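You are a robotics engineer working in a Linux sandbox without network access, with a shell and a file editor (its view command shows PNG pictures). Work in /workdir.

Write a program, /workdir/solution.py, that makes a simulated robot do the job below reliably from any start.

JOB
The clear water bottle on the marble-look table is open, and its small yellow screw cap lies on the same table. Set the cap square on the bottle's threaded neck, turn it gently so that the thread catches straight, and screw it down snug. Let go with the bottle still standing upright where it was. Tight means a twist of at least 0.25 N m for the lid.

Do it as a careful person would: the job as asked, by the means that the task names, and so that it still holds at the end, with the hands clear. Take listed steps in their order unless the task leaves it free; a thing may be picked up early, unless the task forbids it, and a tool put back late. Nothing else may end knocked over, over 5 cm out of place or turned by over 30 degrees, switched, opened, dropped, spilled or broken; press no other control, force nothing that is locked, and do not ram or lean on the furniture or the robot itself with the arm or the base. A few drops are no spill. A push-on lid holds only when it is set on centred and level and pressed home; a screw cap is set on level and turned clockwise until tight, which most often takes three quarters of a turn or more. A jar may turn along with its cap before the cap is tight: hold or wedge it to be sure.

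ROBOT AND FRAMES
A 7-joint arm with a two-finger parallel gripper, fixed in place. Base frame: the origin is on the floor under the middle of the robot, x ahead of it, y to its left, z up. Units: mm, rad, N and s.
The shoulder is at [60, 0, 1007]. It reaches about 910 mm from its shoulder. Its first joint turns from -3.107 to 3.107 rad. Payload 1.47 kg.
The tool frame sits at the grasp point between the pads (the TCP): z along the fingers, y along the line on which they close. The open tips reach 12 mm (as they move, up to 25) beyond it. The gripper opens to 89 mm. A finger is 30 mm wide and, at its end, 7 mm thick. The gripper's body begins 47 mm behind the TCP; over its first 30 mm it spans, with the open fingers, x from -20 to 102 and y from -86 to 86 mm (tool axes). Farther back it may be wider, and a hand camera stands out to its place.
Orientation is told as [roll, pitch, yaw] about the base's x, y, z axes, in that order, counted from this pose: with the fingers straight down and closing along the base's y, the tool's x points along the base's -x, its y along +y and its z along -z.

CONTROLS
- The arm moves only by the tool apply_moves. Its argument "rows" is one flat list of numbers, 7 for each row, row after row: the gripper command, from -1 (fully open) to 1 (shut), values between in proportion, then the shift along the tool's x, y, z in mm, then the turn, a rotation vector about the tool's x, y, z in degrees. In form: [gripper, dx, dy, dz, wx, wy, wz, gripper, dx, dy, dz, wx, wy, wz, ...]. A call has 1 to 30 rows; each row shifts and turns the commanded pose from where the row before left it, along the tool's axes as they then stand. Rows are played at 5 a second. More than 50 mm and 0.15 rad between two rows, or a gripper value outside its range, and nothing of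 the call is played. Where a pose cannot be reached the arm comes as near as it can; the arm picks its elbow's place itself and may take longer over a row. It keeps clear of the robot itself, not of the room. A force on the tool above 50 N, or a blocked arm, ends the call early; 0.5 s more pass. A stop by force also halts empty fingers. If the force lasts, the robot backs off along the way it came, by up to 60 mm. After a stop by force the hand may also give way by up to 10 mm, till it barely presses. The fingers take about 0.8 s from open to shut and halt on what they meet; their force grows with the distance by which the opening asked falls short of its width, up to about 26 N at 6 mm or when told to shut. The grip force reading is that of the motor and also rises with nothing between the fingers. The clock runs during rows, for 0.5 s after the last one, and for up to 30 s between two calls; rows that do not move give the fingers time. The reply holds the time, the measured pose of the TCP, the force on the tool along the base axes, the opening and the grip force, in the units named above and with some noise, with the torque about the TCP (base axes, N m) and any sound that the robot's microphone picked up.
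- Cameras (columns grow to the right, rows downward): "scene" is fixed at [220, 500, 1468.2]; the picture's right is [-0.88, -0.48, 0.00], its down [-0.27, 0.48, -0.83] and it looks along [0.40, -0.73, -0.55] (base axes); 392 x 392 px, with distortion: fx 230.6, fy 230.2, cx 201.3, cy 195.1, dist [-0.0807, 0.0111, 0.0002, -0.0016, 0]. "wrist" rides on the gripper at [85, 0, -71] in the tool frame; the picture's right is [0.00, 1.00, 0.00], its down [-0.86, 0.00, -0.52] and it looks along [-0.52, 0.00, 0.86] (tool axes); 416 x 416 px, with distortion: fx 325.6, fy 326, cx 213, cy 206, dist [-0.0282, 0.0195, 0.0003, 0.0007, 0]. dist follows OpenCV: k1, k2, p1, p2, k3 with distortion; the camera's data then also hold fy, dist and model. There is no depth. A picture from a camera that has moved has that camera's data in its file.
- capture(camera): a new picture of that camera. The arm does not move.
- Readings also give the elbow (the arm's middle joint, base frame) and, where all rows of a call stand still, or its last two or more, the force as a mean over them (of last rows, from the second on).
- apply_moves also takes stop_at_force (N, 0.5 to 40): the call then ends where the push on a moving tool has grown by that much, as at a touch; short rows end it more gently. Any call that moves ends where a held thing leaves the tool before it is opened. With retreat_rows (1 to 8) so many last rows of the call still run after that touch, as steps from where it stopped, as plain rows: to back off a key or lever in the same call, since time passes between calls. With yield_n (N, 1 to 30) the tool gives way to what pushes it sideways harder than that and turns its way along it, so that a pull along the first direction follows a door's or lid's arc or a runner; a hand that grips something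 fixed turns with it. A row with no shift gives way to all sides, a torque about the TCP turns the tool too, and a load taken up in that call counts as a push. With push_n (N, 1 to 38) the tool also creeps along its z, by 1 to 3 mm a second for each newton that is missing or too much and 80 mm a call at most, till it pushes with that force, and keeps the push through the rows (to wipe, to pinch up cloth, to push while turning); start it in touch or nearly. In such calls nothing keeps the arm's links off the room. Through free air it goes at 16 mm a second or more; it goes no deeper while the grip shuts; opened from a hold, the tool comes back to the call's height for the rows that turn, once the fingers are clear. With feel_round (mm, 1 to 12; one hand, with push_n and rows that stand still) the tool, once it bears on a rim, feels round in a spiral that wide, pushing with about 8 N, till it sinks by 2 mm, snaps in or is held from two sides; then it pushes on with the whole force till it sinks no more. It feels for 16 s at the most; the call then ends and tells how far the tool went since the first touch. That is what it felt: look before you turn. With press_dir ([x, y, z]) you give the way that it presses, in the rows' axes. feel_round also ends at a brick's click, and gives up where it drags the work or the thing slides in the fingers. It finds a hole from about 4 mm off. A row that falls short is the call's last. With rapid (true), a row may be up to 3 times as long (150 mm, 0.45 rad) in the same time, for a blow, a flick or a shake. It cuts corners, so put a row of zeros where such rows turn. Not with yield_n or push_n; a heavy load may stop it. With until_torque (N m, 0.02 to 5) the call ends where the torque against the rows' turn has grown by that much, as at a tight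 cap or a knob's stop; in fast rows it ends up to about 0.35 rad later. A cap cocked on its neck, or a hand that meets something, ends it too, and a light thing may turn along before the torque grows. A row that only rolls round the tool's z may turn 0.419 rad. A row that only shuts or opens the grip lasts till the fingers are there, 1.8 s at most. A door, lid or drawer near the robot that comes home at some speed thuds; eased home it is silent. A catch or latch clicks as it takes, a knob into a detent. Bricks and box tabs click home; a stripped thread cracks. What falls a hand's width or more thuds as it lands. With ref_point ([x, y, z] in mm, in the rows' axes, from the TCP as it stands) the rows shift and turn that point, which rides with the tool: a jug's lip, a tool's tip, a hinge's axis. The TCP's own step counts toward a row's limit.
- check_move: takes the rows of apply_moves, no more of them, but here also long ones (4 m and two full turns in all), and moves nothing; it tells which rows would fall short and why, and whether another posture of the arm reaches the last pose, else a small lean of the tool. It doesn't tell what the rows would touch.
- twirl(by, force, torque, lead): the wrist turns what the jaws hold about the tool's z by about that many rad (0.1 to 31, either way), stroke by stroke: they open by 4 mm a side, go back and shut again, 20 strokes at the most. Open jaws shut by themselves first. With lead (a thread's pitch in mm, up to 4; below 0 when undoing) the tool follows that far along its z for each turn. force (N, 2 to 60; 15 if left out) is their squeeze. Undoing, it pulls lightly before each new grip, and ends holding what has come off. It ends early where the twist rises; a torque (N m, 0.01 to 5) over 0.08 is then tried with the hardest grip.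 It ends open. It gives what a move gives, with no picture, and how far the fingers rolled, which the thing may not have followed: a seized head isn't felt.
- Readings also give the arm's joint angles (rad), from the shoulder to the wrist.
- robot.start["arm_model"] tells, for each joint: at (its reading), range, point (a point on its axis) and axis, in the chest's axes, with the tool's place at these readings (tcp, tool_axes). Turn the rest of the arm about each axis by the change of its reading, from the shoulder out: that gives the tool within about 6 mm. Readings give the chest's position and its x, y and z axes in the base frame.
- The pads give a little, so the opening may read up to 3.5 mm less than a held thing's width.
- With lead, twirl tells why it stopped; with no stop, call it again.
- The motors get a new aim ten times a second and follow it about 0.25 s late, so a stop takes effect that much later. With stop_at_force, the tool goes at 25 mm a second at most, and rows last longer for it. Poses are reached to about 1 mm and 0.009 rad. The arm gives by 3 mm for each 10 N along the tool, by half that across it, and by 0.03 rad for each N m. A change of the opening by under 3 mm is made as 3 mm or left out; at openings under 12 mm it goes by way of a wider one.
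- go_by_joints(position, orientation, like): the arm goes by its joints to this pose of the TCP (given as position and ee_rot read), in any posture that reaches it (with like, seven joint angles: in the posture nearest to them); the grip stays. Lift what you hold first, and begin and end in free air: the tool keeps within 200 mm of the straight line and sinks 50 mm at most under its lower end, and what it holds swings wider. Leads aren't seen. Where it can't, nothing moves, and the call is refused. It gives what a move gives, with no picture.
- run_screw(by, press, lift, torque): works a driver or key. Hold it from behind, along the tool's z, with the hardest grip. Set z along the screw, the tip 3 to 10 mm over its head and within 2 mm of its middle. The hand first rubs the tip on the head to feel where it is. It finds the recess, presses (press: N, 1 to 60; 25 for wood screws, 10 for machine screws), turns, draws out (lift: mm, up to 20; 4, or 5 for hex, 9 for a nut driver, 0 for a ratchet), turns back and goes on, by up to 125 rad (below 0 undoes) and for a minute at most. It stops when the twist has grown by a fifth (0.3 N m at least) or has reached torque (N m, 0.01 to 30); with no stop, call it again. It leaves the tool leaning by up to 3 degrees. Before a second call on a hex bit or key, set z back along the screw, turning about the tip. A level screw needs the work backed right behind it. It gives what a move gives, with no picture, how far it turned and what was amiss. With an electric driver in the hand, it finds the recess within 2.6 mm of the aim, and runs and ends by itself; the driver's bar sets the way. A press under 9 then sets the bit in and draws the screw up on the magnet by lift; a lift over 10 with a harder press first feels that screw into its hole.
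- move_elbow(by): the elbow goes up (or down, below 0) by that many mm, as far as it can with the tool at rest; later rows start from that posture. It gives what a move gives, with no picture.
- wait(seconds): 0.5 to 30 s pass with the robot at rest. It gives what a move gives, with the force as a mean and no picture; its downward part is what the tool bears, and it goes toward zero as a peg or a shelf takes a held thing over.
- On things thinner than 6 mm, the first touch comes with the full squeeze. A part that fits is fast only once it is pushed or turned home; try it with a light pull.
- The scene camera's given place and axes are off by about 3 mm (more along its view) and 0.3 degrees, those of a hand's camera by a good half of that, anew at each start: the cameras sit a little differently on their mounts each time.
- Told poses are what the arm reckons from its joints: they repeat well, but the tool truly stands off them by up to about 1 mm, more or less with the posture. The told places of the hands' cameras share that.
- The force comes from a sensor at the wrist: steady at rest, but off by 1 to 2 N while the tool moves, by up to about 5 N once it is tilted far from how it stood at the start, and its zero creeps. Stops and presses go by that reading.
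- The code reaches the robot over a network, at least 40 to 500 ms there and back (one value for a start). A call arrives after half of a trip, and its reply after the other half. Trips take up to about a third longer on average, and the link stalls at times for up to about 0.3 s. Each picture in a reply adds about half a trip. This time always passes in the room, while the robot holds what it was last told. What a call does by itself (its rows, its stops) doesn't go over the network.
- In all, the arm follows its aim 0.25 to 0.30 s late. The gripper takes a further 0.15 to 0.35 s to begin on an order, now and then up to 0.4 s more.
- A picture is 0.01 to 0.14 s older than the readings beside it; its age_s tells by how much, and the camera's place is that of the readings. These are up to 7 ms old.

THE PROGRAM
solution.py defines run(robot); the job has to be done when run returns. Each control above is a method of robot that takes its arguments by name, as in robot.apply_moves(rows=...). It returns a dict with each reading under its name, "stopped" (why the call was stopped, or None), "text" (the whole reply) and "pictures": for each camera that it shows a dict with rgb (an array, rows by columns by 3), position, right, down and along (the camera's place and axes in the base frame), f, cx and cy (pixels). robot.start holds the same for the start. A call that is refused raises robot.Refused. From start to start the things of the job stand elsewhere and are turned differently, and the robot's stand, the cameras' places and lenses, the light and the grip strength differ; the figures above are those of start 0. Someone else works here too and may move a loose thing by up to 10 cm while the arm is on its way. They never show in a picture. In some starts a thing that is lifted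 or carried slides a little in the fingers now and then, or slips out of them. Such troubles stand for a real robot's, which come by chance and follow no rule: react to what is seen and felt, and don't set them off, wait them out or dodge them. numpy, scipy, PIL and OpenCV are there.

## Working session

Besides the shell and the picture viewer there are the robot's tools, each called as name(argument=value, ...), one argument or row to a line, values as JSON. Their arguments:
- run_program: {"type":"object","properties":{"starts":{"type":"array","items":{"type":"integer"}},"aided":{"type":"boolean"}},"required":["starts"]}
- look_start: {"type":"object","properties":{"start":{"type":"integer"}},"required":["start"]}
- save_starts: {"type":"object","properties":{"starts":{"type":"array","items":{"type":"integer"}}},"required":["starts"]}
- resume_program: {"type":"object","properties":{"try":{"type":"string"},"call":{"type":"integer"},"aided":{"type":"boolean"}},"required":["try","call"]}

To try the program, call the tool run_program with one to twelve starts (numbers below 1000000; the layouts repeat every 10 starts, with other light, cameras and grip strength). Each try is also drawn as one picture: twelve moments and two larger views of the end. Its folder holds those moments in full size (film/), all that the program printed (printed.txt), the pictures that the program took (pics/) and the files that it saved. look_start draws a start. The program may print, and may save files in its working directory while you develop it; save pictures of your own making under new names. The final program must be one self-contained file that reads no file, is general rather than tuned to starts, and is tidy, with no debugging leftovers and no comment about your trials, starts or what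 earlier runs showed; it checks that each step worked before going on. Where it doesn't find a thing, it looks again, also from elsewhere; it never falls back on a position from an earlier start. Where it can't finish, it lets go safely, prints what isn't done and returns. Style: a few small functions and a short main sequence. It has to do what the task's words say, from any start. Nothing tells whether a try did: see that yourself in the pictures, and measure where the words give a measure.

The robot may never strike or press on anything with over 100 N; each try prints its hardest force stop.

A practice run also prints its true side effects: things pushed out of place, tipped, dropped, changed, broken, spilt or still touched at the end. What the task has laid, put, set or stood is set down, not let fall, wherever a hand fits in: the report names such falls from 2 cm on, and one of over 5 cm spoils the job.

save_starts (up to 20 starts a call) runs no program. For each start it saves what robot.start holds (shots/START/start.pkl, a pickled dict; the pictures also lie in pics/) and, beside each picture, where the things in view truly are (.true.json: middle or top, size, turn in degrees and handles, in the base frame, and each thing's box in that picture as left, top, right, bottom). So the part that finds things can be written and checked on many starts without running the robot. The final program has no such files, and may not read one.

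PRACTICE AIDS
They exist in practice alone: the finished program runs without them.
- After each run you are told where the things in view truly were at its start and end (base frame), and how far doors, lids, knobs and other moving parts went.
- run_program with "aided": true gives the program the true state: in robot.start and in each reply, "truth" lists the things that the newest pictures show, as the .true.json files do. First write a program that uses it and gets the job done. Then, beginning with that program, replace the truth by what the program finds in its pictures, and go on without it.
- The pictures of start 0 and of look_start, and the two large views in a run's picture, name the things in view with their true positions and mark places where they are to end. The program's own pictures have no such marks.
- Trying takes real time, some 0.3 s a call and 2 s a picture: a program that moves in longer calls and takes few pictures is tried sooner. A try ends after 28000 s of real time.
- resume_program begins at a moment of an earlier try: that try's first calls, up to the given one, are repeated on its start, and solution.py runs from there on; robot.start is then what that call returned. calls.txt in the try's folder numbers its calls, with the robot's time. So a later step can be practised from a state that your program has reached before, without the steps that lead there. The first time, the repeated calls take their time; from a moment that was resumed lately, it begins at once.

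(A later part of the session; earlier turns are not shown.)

```bash
cd /workdir; cat dev/core.py
```

```text
"""Screws the yellow cap onto the open water bottle.

The hand camera finds the cap and the yellow ring on the bottle's neck. The cap is set on with the
hand upright, run down gently, and tightened while the hand holds the bottle down on the table.
A bottle beyond the upright hand's reach is brought nearer for that and put back afterwards.
Lengths are in mm, angles in rad, forces in N.
"""
from itertools import combinations

import cv2
import numpy as np
from scipy import ndimage
from scipy.spatial.transform import Rotation

CAP_RADIUS, CAP_HEIGHT = 15.8, 13.0
BOTTLE_RADIUS, BOTTLE_HEIGHT = 32.0, 213.0
RING_HEIGHT = 198.0                     # of the lower edge of the yellow ring on the neck
CAP_EDGE, RING_EDGE = 14.5, 14.8        # radii at which the yellow of each is seen to end
CATCH_DEPTH, THREAD_DEPTH = 6.5, 2.8    # the cap sinks so far to the thread, and so far along it
TIGHT = 0.28                            # N m, a little over what is asked

SHOULDER = np.array([60.0, 0.0, 1007.0])
WRIST_IN, WRIST_BACK, WRIST_REACH = 76.0, 247.0, 635.0
CAP_REACH, BOTTLE_REACH = 690.0, 565.0  # how far out the upright hand can work on each
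OPEN_GAP, OPEN_TIP = 55.0, 22.0         # the fingers' gap, and how far they then reach past the TCP
PRESS_GAP, PRESS_TIP = 21.0, 25.5
GRIP_HEIGHT = 26.5                      # of the TCP over the held cap's lower edge
TRAVEL_HEIGHT = BOTTLE_HEIGHT + 70.0
MOST_TWIST = 2.7
HAND_OUTLINE = np.array([[110, 0], [102, 45], [50, 70], [0, 86], [-40, 70], [-62, 30], [-62, -30],
                         [-40, -70], [0, -86], [50, -70], [102, -45]], float)
UP = np.array([0.0, 0.0, 1.0])
DOWN = Rotation.from_euler("y", np.pi)
STILL = np.zeros(6)


class Trouble(Exception):
    """A step did not work."""


def require(condition, complaint):
    if not condition:
        raise Trouble(complaint)


# Geometry

def level(angle):
    return np.stack([np.cos(angle), np.sin(angle), np.zeros_like(angle)], -1)


def bearing(vector):
    return np.arctan2(vector[1], vector[0])


def apart(a, b):
    return np.linalg.norm((a - b)[..., :2], axis=-1)


def at_height(place, z):
    return np.array([place[0], place[1], z])


def grid(middle, reach, step):
    ticks = np.arange(-reach, reach + step / 2, step)
    x, y = np.meshgrid(ticks, ticks, indexing="ij")
    return middle + np.dstack([x, y, 0 * x])


def best(points, scores):
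    index = np.unravel_index(np.argmax(scores), scores.shape)
    return points[index], scores[index]


def attitude(place, twist, lean):
    """The hand leaning away from the robot and twisted about its fingers (0: camera outwards)."""
    return Rotation.from_euler("ZYZ", [bearing(place - SHOULDER), -lean, twist + np.pi]) * DOWN


def least_lean(place):
    leans = np.linspace(0, 1.2, 241)
    out = apart(place, SHOULDER) - WRIST_IN * np.cos(leans) - WRIST_BACK * np.sin(leans)
    up = place[2] - SHOULDER[2] + WRIST_BACK * np.cos(leans) - WRIST_IN * np.sin(leans)
    within = np.hypot(out, up) <= WRIST_REACH
    require(within.any(), "the place is out of reach")
    return leans[np.argmax(within)]


# The hand

class Hand:
    def __init__(self, robot):
        self.robot, self.state, self.grip = robot, robot.start, -1.0

    @property
    def place(self):
        return np.array(self.state["position"], float)

    @property
    def axes(self):
        return Rotation.from_euler("xyz", self.state["ee_rot"]) * DOWN

    @property
    def angles(self):
        """Twist and lean as they stand."""
        turn = (attitude(self.place, 0, 0).inv() * self.axes).as_matrix()
        return np.array([np.arctan2(-turn[1, 0], turn[1, 1]), np.arctan2(turn[0, 2], turn[2, 2])])

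    @property
    def torque(self):
        return self.state["wrist_torque"][2]

    @property
    def holding(self):
        return self.grip == 1 and 20 < self.state["grip_width"] < 35

    def look(self):
        return View(self.robot.capture(camera="wrist")["pictures"]["wrist"])

    def play(self, steps, **options):
        rows = [float(value) for step in steps for value in (self.grip, *step)]
        self.state = self.robot.apply_moves(rows=rows, **options)
        return not self.state["stopped"]

    def open(self, gap):
        self.grip = 1 - 2 * gap / 89
        self.play([STILL] * 4)

    def grasp(self):
        self.open(38)
        self.open(0)
        require(self.holding, "the fingers closed on nothing")

    def move(self, place, twist=None, lean=0.0, step=30.0, **options):
        """Go straight to a pose, leaning more where reach demands it; tell whether it was reached."""
        start, angles = self.place, self.angles
        change = np.array([angles[0] if twist is None else twist, max(lean, least_lean(place))]) - angles
        swing = np.abs(change).sum() + apart(place, start) / apart((place + start) / 2, SHOULDER)
        count = int(max(np.linalg.norm(place - start) / step, swing / 0.11)) + 1
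        axes, steps = self.axes, []
        for done in range(1, count + 1):
            goal = start + (place - start) * done / count
            turned = attitude(goal, *(angles + change * done / count))
            steps.append([*axes.inv().apply((place - start) / count),
                          *(axes.inv() * turned).as_rotvec(degrees=True)])
            axes = turned
            if len(steps) == 29 or done == count:
                if not self.play(steps + [STILL], **options) or np.linalg.norm(self.place - goal) > 4:
                    return False
                steps = []
        return True

    def go(self, place, twist=None, lean=0.0, **options):
        require(self.move(place, twist, lean, **options), "the hand was stopped on its way")

    def swing(self, place, lean):
        """Go by the joints, into the posture that leaves the wrist free to twist either way."""
        self.state = self.robot.go_by_joints(
            position=place.tolist(), like=[float(bearing(place - SHOULDER)), -0.6, 0, 1.7, 0, 1.2, 0],
            orientation=(attitude(place, 0, lean) * DOWN.inv()).as_euler("xyz").tolist())

    def rise(self, z):
        if self.place[2] < z - 5:
            self.go(at_height(self.place, z), lean=self.angles[1], step=20)

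    def touch(self, depth):
        """Sink slowly, by that much at most; tell whether something bears the hand."""
        return not self.move(self.place - depth * UP, lean=self.angles[1], step=1.2, stop_at_force=3)

    def press(self, force, rows=8):
        return self.play([STILL] * rows, push_n=force)

    def turn(self, angle, rows, **options):
        """Turn clockwise about the fingers; tell whether the turn ran to its end."""
        return self.play([[0, 0, 0, 0, 0, np.degrees(angle) / rows]] * rows, **options)

    def straighten(self, force):
        tilt = np.cross(self.axes.apply(UP), -UP)
        return self.play([[0, 0, 0, *np.degrees(self.axes.inv().apply(tilt))]] + [STILL] * 3, push_n=force)


# Seeing

class View:
    """A picture, as brightness and yellowness against the table's own colour."""

    def __init__(self, picture):
        self.eye = np.array(picture["position"], float)
        self.axes = np.array([picture[key] for key in ("right", "down", "along")], float)
        self.focal = np.array([picture["f"], picture["fy"]])
        self.middle = np.array([picture["cx"], picture["cy"]])
        self.bend = picture["dist"][:2]
        rgb = cv2.GaussianBlur(picture["rgb"].astype(np.float32), (0, 0), 0.6)
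        rgb /= np.median(rgb[rgb[..., 2] >= np.median(rgb[..., 2])], axis=0)
        self.light = rgb.mean(axis=2)
        self.yellow = (rgb[..., 1] - rgb[..., 2]) / (3 * self.light + 0.15)

    def stretch(self, flat):
        square = np.minimum((flat ** 2).sum(-1, keepdims=True), 2)
        return 1 + self.bend[0] * square + self.bend[1] * square ** 2

    def ray(self, pixel):
        flat = (pixel - self.middle) / self.focal
        ray = np.append(flat / self.stretch(flat), 1) @ self.axes
        return ray / np.linalg.norm(ray)

    def sample(self, image, points):
        seen = (points - self.eye) @ self.axes.T
        flat = seen[..., :2] / np.maximum(seen[..., 2:], 1)
        pixels = self.middle + self.focal * flat * self.stretch(flat)
        return cv2.remap(image, pixels.astype(np.float32), None, cv2.INTER_LINEAR)


def cap_sights(view):
    """For each lone yellow disc: its direction, and its distance if it is as big as the cap."""
    labels, _ = ndimage.label(view.yellow > 0.17)
    rows, columns = np.indices(labels.shape)
    sights = []
    for label in np.flatnonzero(np.bincount(labels.ravel()) > 60)[1:]:
        blob = labels == label
        pixel = np.array([columns[blob].mean(), rows[blob].mean()])
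        radius = np.sqrt(blob.sum() / np.pi)
        away = np.hypot(columns - pixel[0], rows - pixel[1]) / radius
        around = np.median(view.yellow[(away > 1.4) & (away < 1.9)])
        if away[blob].max() < 1.3 and np.median(view.yellow[blob]) > 0.21 and around < 0.07:
            ray = view.ray(pixel)
            sights.append((ray, CAP_RADIUS * view.focal[0] / radius / (ray @ view.axes[2]) ** 1.5))
    return sights


def find_table(views):
    """The table's height, from where two lines of sight to the cap cross."""
    for one, other in combinations(views, 2):
        for ray, distance in cap_sights(one):
            for other_ray, _ in cap_sights(other):
                lengths = np.linalg.lstsq(np.c_[ray, -other_ray], other.eye - one.eye, rcond=None)[0]
                middle = one.eye + lengths[0] * ray
                miss = np.linalg.norm(other.eye + lengths[1] * other_ray - middle)
                if miss < 6 and 0.8 * lengths[0] < distance < 1.35 * lengths[0]:
                    return middle[2] - CAP_HEIGHT / 2
    return None


def find_cap(view, z):
    """The middle of the cap's lower edge, if it is seen at that height."""
    for ray, distance in cap_sights(view):
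        length = (z + CAP_HEIGHT / 2 - view.eye[2]) / ray[2]
        if 0.8 * length < distance < 1.35 * length:
            return at_height(view.eye + length * ray, z)
    return None


def find_ring(view, guess, reach):
    """The middle of the thin yellow ring, searched for around a guess at its height."""
    points = grid(guess + 2 * UP, reach, 2.0)
    ways = level(np.linspace(0, 2 * np.pi, 16, endpoint=False))
    inner, band, outer = (np.array([view.sample(view.yellow, points + radius * way) for way in ways])
                          for radius in (8, 14.5, 21))
    ground = np.maximum(inner, outer)
    scores = np.clip(band - ground, -0.04, 0.08).mean(0) - 0.3 * np.median(ground, 0).clip(0)
    ring, score = best(points, scores)
    return ring - 2 * UP if score > 0.03 else None


def find_edge(view, guess, radius, reach, width):
    """The exact middle of a level circle whose near side borders a yellow band of that width."""
    ways = level(bearing(view.eye - guess) + np.linspace(-1.1, 1.1, 31))
    for step in (0.5, 0.1):
        points = grid(guess, reach, step)
        deep, inner, outer = (np.array([view.sample(view.yellow, points + (radius + shift) * way) for way in ways])
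                              for shift in (-width, -0.6, 0.6))
        guess, score = best(points, (np.minimum(deep, inner) - outer).mean(0))
        reach = 1.0
    require(score > 0.04, "the cap or the neck is not where it should be")
    return guess


def cap_edge(view, guess):
    return find_edge(view, guess, CAP_EDGE, 12, 5.0)


def ring_edge(view, guess):
    return find_edge(view, guess, RING_EDGE, 5, 0.6)


class Scene:
    """Where the things were last seen on the table, and how much bare table lies around each place."""

    def __init__(self):
        self.table = self.cap = self.bottle = self.home = self.clearance = None

    def survey(self, hand):
        """Sweep the table from above, and again from lower down, till cap and bottle are both seen."""
        hand.rise(1300)
        views, cap, ring = [], self.cap if hand.holding else None, None
        for out, z, lean in ((380, 1400, 0.87), (480, 1300, 0.95)):
            for azimuth in np.arange(1.2, -1.3, -0.4):
                hand.swing(at_height(SHOULDER + out * level(azimuth), z), lean)
                views.append(hand.look())
                self.table = find_table(views) if self.table is None else self.table
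                if self.table is None or len(views) < 3:
                    continue
                for view in reversed(views):
                    ahead = at_height(view.eye + view.axes[2] * 450, self.table + RING_HEIGHT)
                    cap = find_cap(view, self.table) if cap is None else cap
                    ring = find_ring(view, ahead, 360) if ring is None else ring
                if cap is not None and ring is not None:
                    self.cap, self.bottle = cap, ring
                    return self.map_room(views)
        raise Trouble("the cap was not found" if cap is None else "the bottle was not found")

    def map_room(self, views):
        places, bare = grid(at_height(SHOULDER, self.table), 1000, 5.0), []
        for view in views:
            covered = ndimage.median_filter((view.yellow > 0.085) | (view.light < 0.4), 5)
            bare.append(view.sample(np.float32(~ndimage.binary_fill_holes(covered)), places) > 0.5)
        self.clearance = 5.0 * ndimage.distance_transform_edt(np.any(bare, axis=0))

    def over(self, thing, height):
        return at_height(thing, self.table + height)

    def room(self, points):
        cells = (points - SHOULDER + 1000)[..., :2] / 5.0
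        return ndimage.map_coordinates(self.clearance, np.moveaxis(cells, -1, 0), order=1)

    def clearest_twist(self):
        """The twist that keeps the hand farthest from other things while it takes the cap."""
        def room_at(twist):
            outline = self.cap + attitude(self.cap, twist, 0).apply(np.c_[HAND_OUTLINE, 0 * HAND_OUTLINE[:, 0]])
            return min(self.room(outline).min(), apart(outline, self.bottle).min() - BOTTLE_RADIUS, 40)
        return max(np.linspace(-MOST_TWIST, MOST_TWIST, 55), key=lambda twist: room_at(twist) - abs(twist))

    def free_spot(self, thing, other, reach):
        """A near place within reach to which a thing can be moved over bare table."""
        spots = grid(thing, 400, 10.0).reshape(-1, 3)
        spots = spots[apart(spots, SHOULDER) < reach - 30]
        paths = thing + np.linspace(0, 1, 30)[:, None, None] * (spots - thing)
        on_way = np.where(apart(paths, thing) > 60, self.room(paths), 100).min(0)
        margin = np.min([on_way - BOTTLE_RADIUS, apart(paths, other).min(0) - 50,
                         self.room(spots) - 50, apart(spots, other) - 120], axis=0)
        spot, _ = best(spots, np.minimum(margin, 25) - 0.05 * apart(spots, thing))
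        require(margin.max() > 0, "there is no free place within reach")
        return spot


# The steps

def carry(hand, scene, thing, spot, find, height, lean):
    """Take a thing with the leaning hand and move it to a spot, just clear of the table."""
    def hold(place, lift):
        return scene.over(place, height + lift) - attitude(place, 0, lean).apply(OPEN_TIP * UP)

    hand.rise(scene.table + TRAVEL_HEIGHT)
    hand.go(scene.over(hold(thing, 0), TRAVEL_HEIGHT + 20), 0, lean)
    hand.open(70)
    hand.go(hold(thing, 60), 0, lean, stop_at_force=6)
    seen = find(hand.look(), thing)
    require(seen is not None and apart(seen, thing) < 20, "the thing to be moved is no longer there")
    hand.go(hold(seen, 0), 0, lean, step=3, stop_at_force=5)
    hand.grasp()
    hand.go(hold(seen, 10), 0, lean, step=2)
    hand.go(hold(spot, 10), 0, lean, step=8, stop_at_force=8)
    set_down(hand, scene)


def set_down(hand, scene):
    require(hand.touch(30), "the table was not felt")
    hand.open(70)
    hand.rise(scene.table + TRAVEL_HEIGHT)


def pick_cap(hand, scene):
    """Feel for the table beside the cap and take the cap by its middle."""
    hand.rise(scene.table + TRAVEL_HEIGHT)
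    hand.go(scene.over(scene.cap, TRAVEL_HEIGHT), scene.clearest_twist())
    hand.open(OPEN_GAP)
    hand.go(scene.over(scene.cap, 120), stop_at_force=6)
    for height in (55, OPEN_TIP + 10):
        cap = find_cap(hand.look(), scene.table)
        require(cap is not None and apart(cap, scene.cap) < 20, "the cap is no longer where it was")
        hand.go(scene.over(cap, height), step=5, stop_at_force=5)
    require(hand.touch(25) and abs(hand.place[2] - OPEN_TIP - scene.table) < 9, "the table was not felt")
    scene.table = hand.place[2] - OPEN_TIP
    hand.go(scene.over(hand.place, GRIP_HEIGHT), step=3)
    scene.cap = cap_edge(hand.look(), scene.over(cap, 0))
    hand.go(scene.over(scene.cap, GRIP_HEIGHT), step=3)
    hand.grasp()


def find_neck(hand, scene):
    """See the neck from opposite sides; tell how far off the camera shows it from the second."""
    hand.rise(scene.table + TRAVEL_HEIGHT)
    sights = []
    for twist in (MOST_TWIST - np.pi, MOST_TWIST):
        hand.go(scene.over(scene.bottle, TRAVEL_HEIGHT), twist)
        require(hand.holding, "the cap slipped out")
        view = hand.look()
        ring = find_ring(view, scene.over(scene.bottle, RING_HEIGHT), 40)
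        require(ring is not None and apart(ring, scene.bottle) < 12, "the bottle is no longer where it was")
        sights.append(ring_edge(view, ring))
        scene.bottle = np.mean(sights, axis=0)
    return sights[1] - scene.bottle


def feel_top(hand, scene, twist):
    """Let go of the cap and rest the fingertips on it; tell how far it has sunk over the rim."""
    hand.open(44)
    hand.go(scene.over(scene.bottle, BOTTLE_HEIGHT + CAP_HEIGHT + PRESS_TIP + 5), step=5)
    hand.go(hand.place, twist)
    hand.open(PRESS_GAP)
    hand.press(5, 10)
    return scene.table + BOTTLE_HEIGHT + CAP_HEIGHT + PRESS_TIP - hand.place[2]


def regrip(hand, scene, sunk, twist):
    hand.go(hand.place + 6 * UP, step=3)
    hand.open(44)
    hand.go(scene.over(scene.bottle, hand.place[2] - scene.table), twist)
    hand.go(scene.over(scene.bottle, BOTTLE_HEIGHT - sunk + GRIP_HEIGHT), step=3, stop_at_force=5)
    hand.grasp()


def lower_onto_neck(hand, scene, camera_error):
    """Line the cap up with the ring by sight and lower it, again and again till it sinks past the rim."""
    rim = scene.table + BOTTLE_HEIGHT + GRIP_HEIGHT
    hand.go(at_height(scene.bottle, rim + 12), step=5, stop_at_force=5)
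    for attempt in range(6):
        require(hand.holding, "the cap slipped out")
        view = hand.look()
        cap = cap_edge(view, scene.over(hand.place, BOTTLE_HEIGHT + hand.place[2] - rim))
        ring = ring_edge(view, scene.over(scene.bottle + camera_error, RING_HEIGHT))
        scene.bottle = ring - camera_error
        search = 0.8 * (attempt > 1) * level(2.4 * attempt)
        hand.go(at_height(hand.place + ring - cap + search, hand.place[2]))
        hand.press(4, 14)
        if abs(rim - hand.place[2] - CATCH_DEPTH) < 2 or attempt == 5:
            return
        rim = hand.place[2]
        hand.go(hand.place + 9 * UP, step=3)


def set_cap_on(hand, scene):
    """Bring the cap to rest on the thread; tell how far it has sunk over the rim."""
    camera_error = find_neck(hand, scene)
    for _ in range(4):
        lower_onto_neck(hand, scene, camera_error)
        sunk = feel_top(hand, scene, MOST_TWIST)
        if abs(sunk - CATCH_DEPTH) < 2.5:
            return sunk
        require(sunk < CATCH_DEPTH, "the cap has fallen off the neck")
        regrip(hand, scene, sunk, MOST_TWIST)
    raise Trouble("the cap does not go onto the neck")


def run_down(hand, scene, caught):
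    """Turn the cap under a light push till it meets its seat."""
    sunk = caught
    for _ in range(4):
        regrip(hand, scene, sunk, MOST_TWIST)
        hand.press(11, 5)
        free = hand.turn(2 * MOST_TWIST, 30, push_n=11, until_torque=0.07)
        hand.press(1, 4)
        scene.bottle = hand.place
        sunk = feel_top(hand, scene, 0.25)
        if not free and sunk - caught > THREAD_DEPTH - 1.2:
            return
    raise Trouble("the cap does not run down to its seat")


def tighten(hand):
    """Bear on the cap with the fingertips, so that the table holds the bottle, and twist."""
    idle = hand.torque
    for _ in range(4):
        hand.press(38)
        hand.straighten(38)
        hand.turn(0.45, 13, push_n=38)
        if hand.torque - idle >= TIGHT:
            return
    raise Trouble("the cap is on but not tight")


def run(robot):
    hand, scene = Hand(robot), Scene()
    for _ in range(4):
        try:
            scene.survey(hand)
            if apart(scene.bottle, SHOULDER) > BOTTLE_REACH:
                scene.home = scene.bottle if scene.home is None else scene.home
                spot = scene.free_spot(scene.bottle, scene.cap, BOTTLE_REACH)
                carry(hand, scene, scene.bottle, spot, lambda view, near: find_ring(view, near, 40), RING_HEIGHT, 0.75)
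                scene.bottle = spot
            if not hand.holding:
                pick_cap(hand, scene)
            caught = set_cap_on(hand, scene)
            break
        except Trouble as trouble:
            print("Starting over:", trouble)
    else:
        return
    run_down(hand, scene, caught)
    tighten(hand)
    hand.press(1)
    hand.press(1, 3)
    hand.rise(scene.table + TRAVEL_HEIGHT)
    if scene.home is not None:
        carry(hand, scene, scene.bottle, scene.home, lambda view, near: find_cap(view, scene.table + 203), RING_HEIGHT, 0.75)
```

```bash
cd /workdir; cat dev/trace.py dev/mk.sh dev/tr.sh; dev/tr.sh 021_start1 220
```

```text
# ---- development tracer ----
import pickle as _pickle, traceback as _tb
_out = []
_log = []
def _say(*a):
    _out.append(' '.join(str(x) for x in a))
def _fmt(v):
    if isinstance(v, np.ndarray): return str(np.round(v, 2).tolist())
    if isinstance(v, (float, np.floating)): return str(round(float(v), 3))
    if isinstance(v, (tuple, list)): return '(' + ', '.join(_fmt(x) for x in v) + ')'
    if isinstance(v, (int, str, bool, type(None))): return str(v)
    return '.'
class _Proxy:
    def __init__(s, robot):
        s._r = robot; s.start = robot.start; s.Refused = robot.Refused; s.n = 0; s.last = robot.start; s.truth = None
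        _log.append(('start', robot.start, robot.start))
    def __getattr__(s, name):
        def call(**kw):
            s.n += 1
            try:
                r = getattr(s._r, name)(**kw)
            except s.Refused as e:
                _say(s.n, name, 'REFUSED', e); raise
            if 'position' in r: s.last = r
            _log.append((name, r, s.last))
            opts = {k: v for k, v in kw.items() if k not in ('rows', 'ref_point', 'position', 'orientation', 'like', 'camera')}
            if 'position' in r:
                known = ('chest', 'elbow', 'joint', 'time', 'position', 'ee_rot', 'wrist_', 'grip', 'mean')
                extra = ' '.join(l for l in r['text'].split('\n') if not l.startswith(known))
                _say(' ', s.n, name[:5], len(kw.get('rows', [])) // 7, opts or '', 't', r['time'], r['position'], r['ee_rot'], 'j7', r['joint angles'][6], 'F', r['wrist_force'], 'T', r['wrist_torque'], 'w', r['grip_width'], r['gripper_force'], extra)
            else:
                _say(' ', s.n, name)
            t = [(t['name'][:5], t['centre'], t['yaw'], t['tilt']) for t in r.get('truth') or [] if t['name'] in ('lid', 'water bottle')]
            if t and t != s.truth: _say('        truth', t); s.truth = t
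            return r
        return call
def _wrap(name):
    f = globals()[name]
    def g(*a, **k):
        if name not in _quiet: _say('>', name, _fmt(a))
        try: r = f(*a, **k)
        except Exception as e:
            _say('!', name, repr(e)); raise
        _say('<', name, _fmt(a) if name in _quiet else '', '=', _fmt(r)); return r
    globals()[name] = g
_quiet = ('find_table', 'find_cap', 'find_ring', 'find_edge', 'best')
for _n in _quiet + ('feel_top', 'lower_onto_neck', 'set_down', 'carry', 'pick_cap', 'find_neck', 'set_cap_on', 'regrip', 'run_down', 'tighten', 'let_go', 'flip_cap', 'check_capped'):
    if _n in globals(): _wrap(_n)
_run = run
def run(robot):
    try:
        _run(_Proxy(robot))
    except Exception as e:
        _say(_tb.format_exc()); print('CRASH', repr(e))
    open('trace.txt', 'w').write('\n'.join(_out) + '\n')
    _pickle.dump(_log, open('log.pkl', 'wb'))
#!/bin/sh
cd /workdir/dev; cat core.py $1 trace.py > /workdir/solution.py
#!/bin/sh
grep -v "capture$" /workdir/runs/$1/trace.txt | grep -v "^< best" | sed 's/, /,/g; s/apply //' | cut -c1-${2:-210}
  1 5  t 1.7 [356.4,-4.8,1299.8] [-0.001,0.0,0.0] j7 2.576 F [-0.1,-0.1,0.0] T [0.01,-0.02,-0.01] w 88.8 0.0 
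        truth [('water',[662.0,392.0,986.0],-17.0,0)]
  2 go_by 0  t 5.6 [197.3,354.1,1400.4] [-0.003,0.869,-1.942] j7 -0.017 F [0.1,0.0,0.0] T [0.0,0.0,0.01] w 88.8 0.1 
< find_table ((.)) = None
  4 go_by 0  t 8.2 [324.1,273.1,1399.9] [-0.007,0.868,-2.347] j7 -0.007 F [-0.2,0.1,-0.1] T [-0.02,-0.04,-0.03] w 88.8 0.1 
< find_table ((.,.)) = None
  6 go_by 0  t 10.0 [409.7,147.8,1400.3] [0.0,0.87,-2.737] j7 -0.01 F [0.2,0.1,-0.2] T [0.0,-0.01,-0.01] w 88.8 0.1 
< find_table ((.,.,.)) = 882.806
< find_cap (.,882.806) = [671.42,176.78,882.81]
< find_ring (.,[542.96,205.0,1080.81],360) = [660.96,391.0,1080.81]
> carry (.,.,[660.96,391.0,1080.81],[500.96,301.0,1080.81],.,198.0,0.75)
  8 15  t 15.8 [649.6,381.5,1185.6] [0.005,0.749,-2.565] j7 0.037 F [0.2,-0.1,0.0] T [0.01,0.02,0.02] w 88.8 0.2 
        truth [('water',[662.0,392.0,986.0],-17.0,0),('lid',[672.0,177.0,886.0],-45.0,0)]
  9 4  t 18.0 [649.6,381.6,1185.5] [0.005,0.749,-2.565] j7 0.037 F [0.0,0.1,0.1] T [-0.02,0.01,-0.01] w 70.0 0.1 
  10 2 {'stop_at_force': 6} t 20.1 [648.5,382.8,1156.9] [-0.007,0.748,-2.574] j7 0.04 F [-0.1,0.2,0.1] T [-0.03,0.0,-0.02] w 70.0 0.1 
< find_ring (.,[660.96,391.0,1080.81],40) = [660.96,391.0,1080.81]
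  12 21 {'stop_at_force': 5} t 25.5 [649.2,383.6,1097.3] [0.0,0.754,-2.564] j7 0.045 F [0.2,0.1,0.2] T [-0.04,0.03,0.0] w 70.0 0.0 
  13 4  t 27.7 [649.3,383.6,1097.3] [0.0,0.754,-2.564] j7 0.045 F [-0.1,-0.2,0.1] T [0.01,-0.02,0.01] w 38.0 0.1 
  14 4  t 29.7 [649.3,383.6,1097.3] [-0.001,0.754,-2.566] j7 0.044 F [0.0,-0.3,0.2] T [0.0,0.01,-0.01] w 25.6 24.0 
        truth [('water',[662.0,392.0,987.0],-17.0,0),('lid',[672.0,177.0,886.0],-45.0,0)]
  15 6  t 31.6 [648.5,382.3,1107.4] [0.0,0.752,-2.564] j7 0.042 F [0.0,0.0,-4.2] T [-0.05,0.04,-0.02] w 25.6 24.5 
        truth [('water',[661.0,391.0,997.0],-17.0,0),('lid',[672.0,177.0,886.0],-45.0,0)]
  16 24 {'stop_at_force': 8} t 40.0 [489.4,292.8,1107.0] [0.005,0.749,-2.536] j7 -0.075 F [-0.1,0.0,-4.1] T [-0.05,0.04,-0.01] w 25.2 23.9 
        truth [('water',[502.0,300.0,995.0],-13.0,1),('lid',[672.0,177.0,886.0],-45.0,0)]
> set_down (.,.)
  17 27 {'stop_at_force': 3} t 42.8 [489.2,292.5,1099.3] [0.005,0.751,-2.538] j7 -0.077 F [0.3,0.0,-2.5] T [-0.01,0.04,0.0] w 25.2 23.6 stopped in row 10: the force on the tool changed by as much as was asked; the comman
        truth [('water',[502.0,300.0,987.0],-13.0,1),('lid',[672.0,177.0,886.0],-45.0,0)]
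  18 4  t 45.0 [488.4,292.6,1099.3] [0.005,0.751,-2.538] j7 -0.075 F [-0.1,-0.1,0.1] T [0.0,-0.02,0.0] w 69.6 0.1 
        truth [('water',[503.0,298.0,986.0],-13.0,0),('lid',[672.0,177.0,886.0],-45.0,0)]
  19 5  t 46.7 [488.4,292.7,1166.3] [0.005,0.751,-2.538] j7 -0.066 F [0.1,0.1,-0.2] T [-0.01,-0.01,0.0] w 69.6 0.1 
< set_down  = None
< carry  = None
> pick_cap (.,.)
  20 15  t 50.5 [672.3,177.0,1164.6] [-0.129,0.187,2.813] j7 0.602 F [0.1,-0.2,0.0] T [0.02,0.0,0.0] w 69.6 0.0 
  21 4  t 52.5 [672.2,177.2,1164.7] [-0.129,0.187,2.815] j7 0.602 F [0.0,-0.1,0.2] T [0.01,0.0,0.0] w 54.8 0.0 
  22 7 {'stop_at_force': 6} t 59.9 [671.8,177.6,1002.6] [-0.002,0.0,2.828] j7 0.602 F [0.2,-0.1,0.1] T [0.0,0.01,0.0] w 54.8 0.1 
< find_cap (.,882.806) = [670.92,176.22,882.81]
  24 14 {'stop_at_force': 5} t 63.9 [670.8,176.4,937.5] [-0.002,0.0,2.828] j7 0.602 F [0.0,-0.1,0.2] T [0.01,0.0,0.0] w 54.8 0.0 
< find_cap (.,882.806) = [671.79,175.78,882.81]
  26 6 {'stop_at_force': 5} t 66.3 [671.9,175.1,915.3] [-0.002,0.0,2.828] j7 0.599 F [0.0,0.0,0.2] T [-0.01,-0.02,0.0] w 54.8 0.0 
  27 22 {'stop_at_force': 3} t 69.8 [672.0,175.3,902.5] [0.0,0.0,2.826] j7 0.6 F [-0.5,-0.2,0.9] T [-0.02,-0.01,-0.01] w 54.8 0.3 stopped in row 14: the force on the tool changed by as much as was asked; the commanded po
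  28 3  t 71.2 [671.8,175.6,906.6] [-0.002,0.0,2.828] j7 0.6 F [0.1,-0.1,0.1] T [0.01,0.01,0.0] w 54.8 0.1 
< find_edge (.,[671.79,175.78,880.5],14.5,12,5.0) = [670.59,176.18,880.5]
  30 2  t 72.8 [671.1,176.3,906.8] [-0.002,0.0,2.828] j7 0.602 F [0.0,-0.3,0.4] T [0.05,-0.01,0.0] w 54.8 0.1 
  31 4  t 74.8 [670.8,176.0,907.0] [-0.002,0.0,2.828] j7 0.6 F [0.0,0.0,0.4] T [0.0,0.0,-0.01] w 37.6 0.0 
  32 4  t 76.8 [670.8,175.9,907.4] [0.002,0.007,2.827] j7 0.606 F [0.0,-0.2,1.1] T [0.0,-0.06,-0.01] w 30.8 23.8 
        truth [('water',[503.0,298.0,986.0],-13.0,0),('lid',[671.0,176.0,887.0],-45.0,0)]
< pick_cap  = None
> set_cap_on (.,.)
> find_neck (.,.)
  33 14  t 80.3 [671.8,176.0,1163.5] [-0.122,0.175,2.815] j7 0.6 F [0.0,-0.1,0.2] T [0.01,0.0,0.0] w 30.8 24.3 
        truth [('water',[503.0,298.0,986.0],-13.0,0),('lid',[676.0,178.0,1143.0],-45.0,12)]
  34 9  t 82.9 [501.6,301.7,1163.2] [0.002,-0.002,-2.984] j7 0.473 F [0.0,-0.1,0.2] T [0.01,0.0,-0.01] w 30.8 23.5 
        truth [('water',[503.0,298.0,986.0],-13.0,0),('lid',[502.0,302.0,1143.0],-18.0,1)]
        truth [('water',[503.0,298.0,986.0],-13.0,0),('lid',[502.0,302.0,1142.0],-18.0,1)]
< find_ring (.,[500.96,301.0,1078.5],40) = [502.96,297.0,1078.5]
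< find_edge (.,[502.96,297.0,1078.5],14.8,5,0.6) = [502.26,297.1,1078.5]
  36 30  t 90.1 [502.5,296.9,1162.9] [0.002,-0.005,0.147] j7 -2.604 F [0.0,-0.2,0.1] T [0.02,0.0,0.0] w 30.8 23.8 
        truth [('water',[503.0,298.0,986.0],-13.0,0),('lid',[502.0,297.0,1142.0],162.0,1)]
< find_ring (.,[502.26,297.1,1078.5],40) = [502.26,297.1,1078.5]
< find_edge (.,[502.26,297.1,1078.5],14.8,5,0.6) = [502.76,297.8,1078.5]
< find_neck  = [0.25,0.35,0.0]
> lower_onto_neck (.,.,[0.25,0.35,0.0])
  38 8 {'stop_at_force': 5} t 92.9 [502.1,297.5,1132.0] [-0.003,0.003,0.147] j7 -2.609 F [0.0,-0.2,0.0] T [0.01,-0.01,-0.01] w 30.8 24.1 
        truth [('water',[503.0,298.0,986.0],-13.0,0),('lid',[501.0,298.0,1111.0],162.0,0)]
< find_edge (.,[502.1,297.5,1105.5],14.5,12,5.0) = [501.4,298.1,1105.5]
< find_edge (.,[502.76,297.8,1078.5],14.8,5,0.6) = [502.76,298.0,1078.5]
  40 2  t 94.5 [503.4,297.4,1131.9] [0.0,-0.005,0.147] j7 -2.613 F [-0.1,-0.2,0.0] T [0.03,-0.02,0.0] w 30.8 24.1 
        truth [('water',[503.0,298.0,986.0],-13.0,0),('lid',[503.0,298.0,1111.0],161.0,1)]
  41 14 {'push_n': 4} t 98.1 [503.6,297.5,1113.6] [0.002,-0.005,0.145] j7 -2.616 F [0.6,-0.2,4.6] T [-0.02,0.16,-0.03] w 30.8 23.8 
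        truth [('water',[503.0,298.0,987.0],-13.0,0),('lid',[503.0,298.0,1093.0],162.0,0)]
< lower_onto_neck  = None
> feel_top (.,.,2.7)
  42 4  t 100.5 [503.8,297.5,1113.6] [0.002,-0.005,0.147] j7 -2.618 F [0.1,-0.1,0.4] T [0.0,0.0,-0.01] w 44.4 0.0 
        truth [('water',[504.0,298.0,986.0],-13.0,0),('lid',[504.0,298.0,1093.0],162.0,0)]
  43 6  t 102.5 [502.3,297.5,1134.3] [-0.002,0.001,0.145] j7 -2.608 F [-0.1,-0.4,0.3] T [0.06,-0.03,0.0] w 44.4 0.1 
  44 2  t 103.6 [502.4,297.4,1134.2] [-0.002,0.002,0.154] j7 -2.616 F [-0.1,-0.1,0.1] T [0.02,-0.03,0.01] w 44.4 0.0 
  45 4  t 105.6 [502.4,297.4,1134.2] [-0.002,0.002,0.154] j7 -2.616 F [0.0,-0.1,0.2] T [0.01,-0.03,0.0] w 21.2 0.0 
  46 10 {'push_n': 5} t 108.4 [502.5,297.4,1124.8] [0.0,-0.002,0.154] j7 -2.62 F [0.0,-0.4,4.8] T [0.04,-0.01,0.0] w 21.2 0.0 
< feel_top  = 7.2
< set_cap_on  = 7.2
> run_down (.,.,7.2)
> regrip (.,.,7.2,2.7)
  47 4  t 110.0 [502.2,297.8,1126.8] [-0.002,0.002,0.154] j7 -2.618 F [0.2,-0.3,0.0] T [0.03,0.03,0.0] w 21.2 0.1 
! regrip Trouble('the hand was stopped on its way')
! run_down Trouble('the hand was stopped on its way')
Traceback (most recent call last):
  File "solution.py",line 560,in run
    _run(_Proxy(robot))
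    ~~~~^^^^^^^^^^^^^^^
  File "solution.py",line 500,in run
    run_down(hand,scene,caught)
    ~~~~~~~~^^^^^^^^^^^^^^^^^^^^^
  File "solution.py",line 549,in g
    try: r = f(*a,**k)
             ~^^^^^^^^^
  File "solution.py",line 459,in run_down
    regrip(hand,scene,sunk,MOST_TWIST)
    ~~~~~~^^^^^^^^^^^^^^^^^^^^^^^^^^^^^^^
  File "solution.py",line 549,in g
    try: r = f(*a,**k)
             ~^^^^^^^^^
  File "solution.py",line 416,in regrip
    hand.go(hand.place + 6 * UP,step=3)
    ~~~~~~~^^^^^^^^^^^^^^^^^^^^^^^^^^^^^
  File "solution.py",line 154,in go
    require(self.move(place,twist,lean,**options),"the hand was stopped on its way")
    ~~~~~~~^^^^^^^^^^^^^^^^^^^^^^^^^^^^^^^^^^^^^^^^^^^^^^^^^^^^^^^^^^^^^^^^^^^^^^^^^^^^^
  File "solution.py",line 43,in require
    raise Trouble(complaint)
<run_path>.Trouble: the hand was stopped on its way
```

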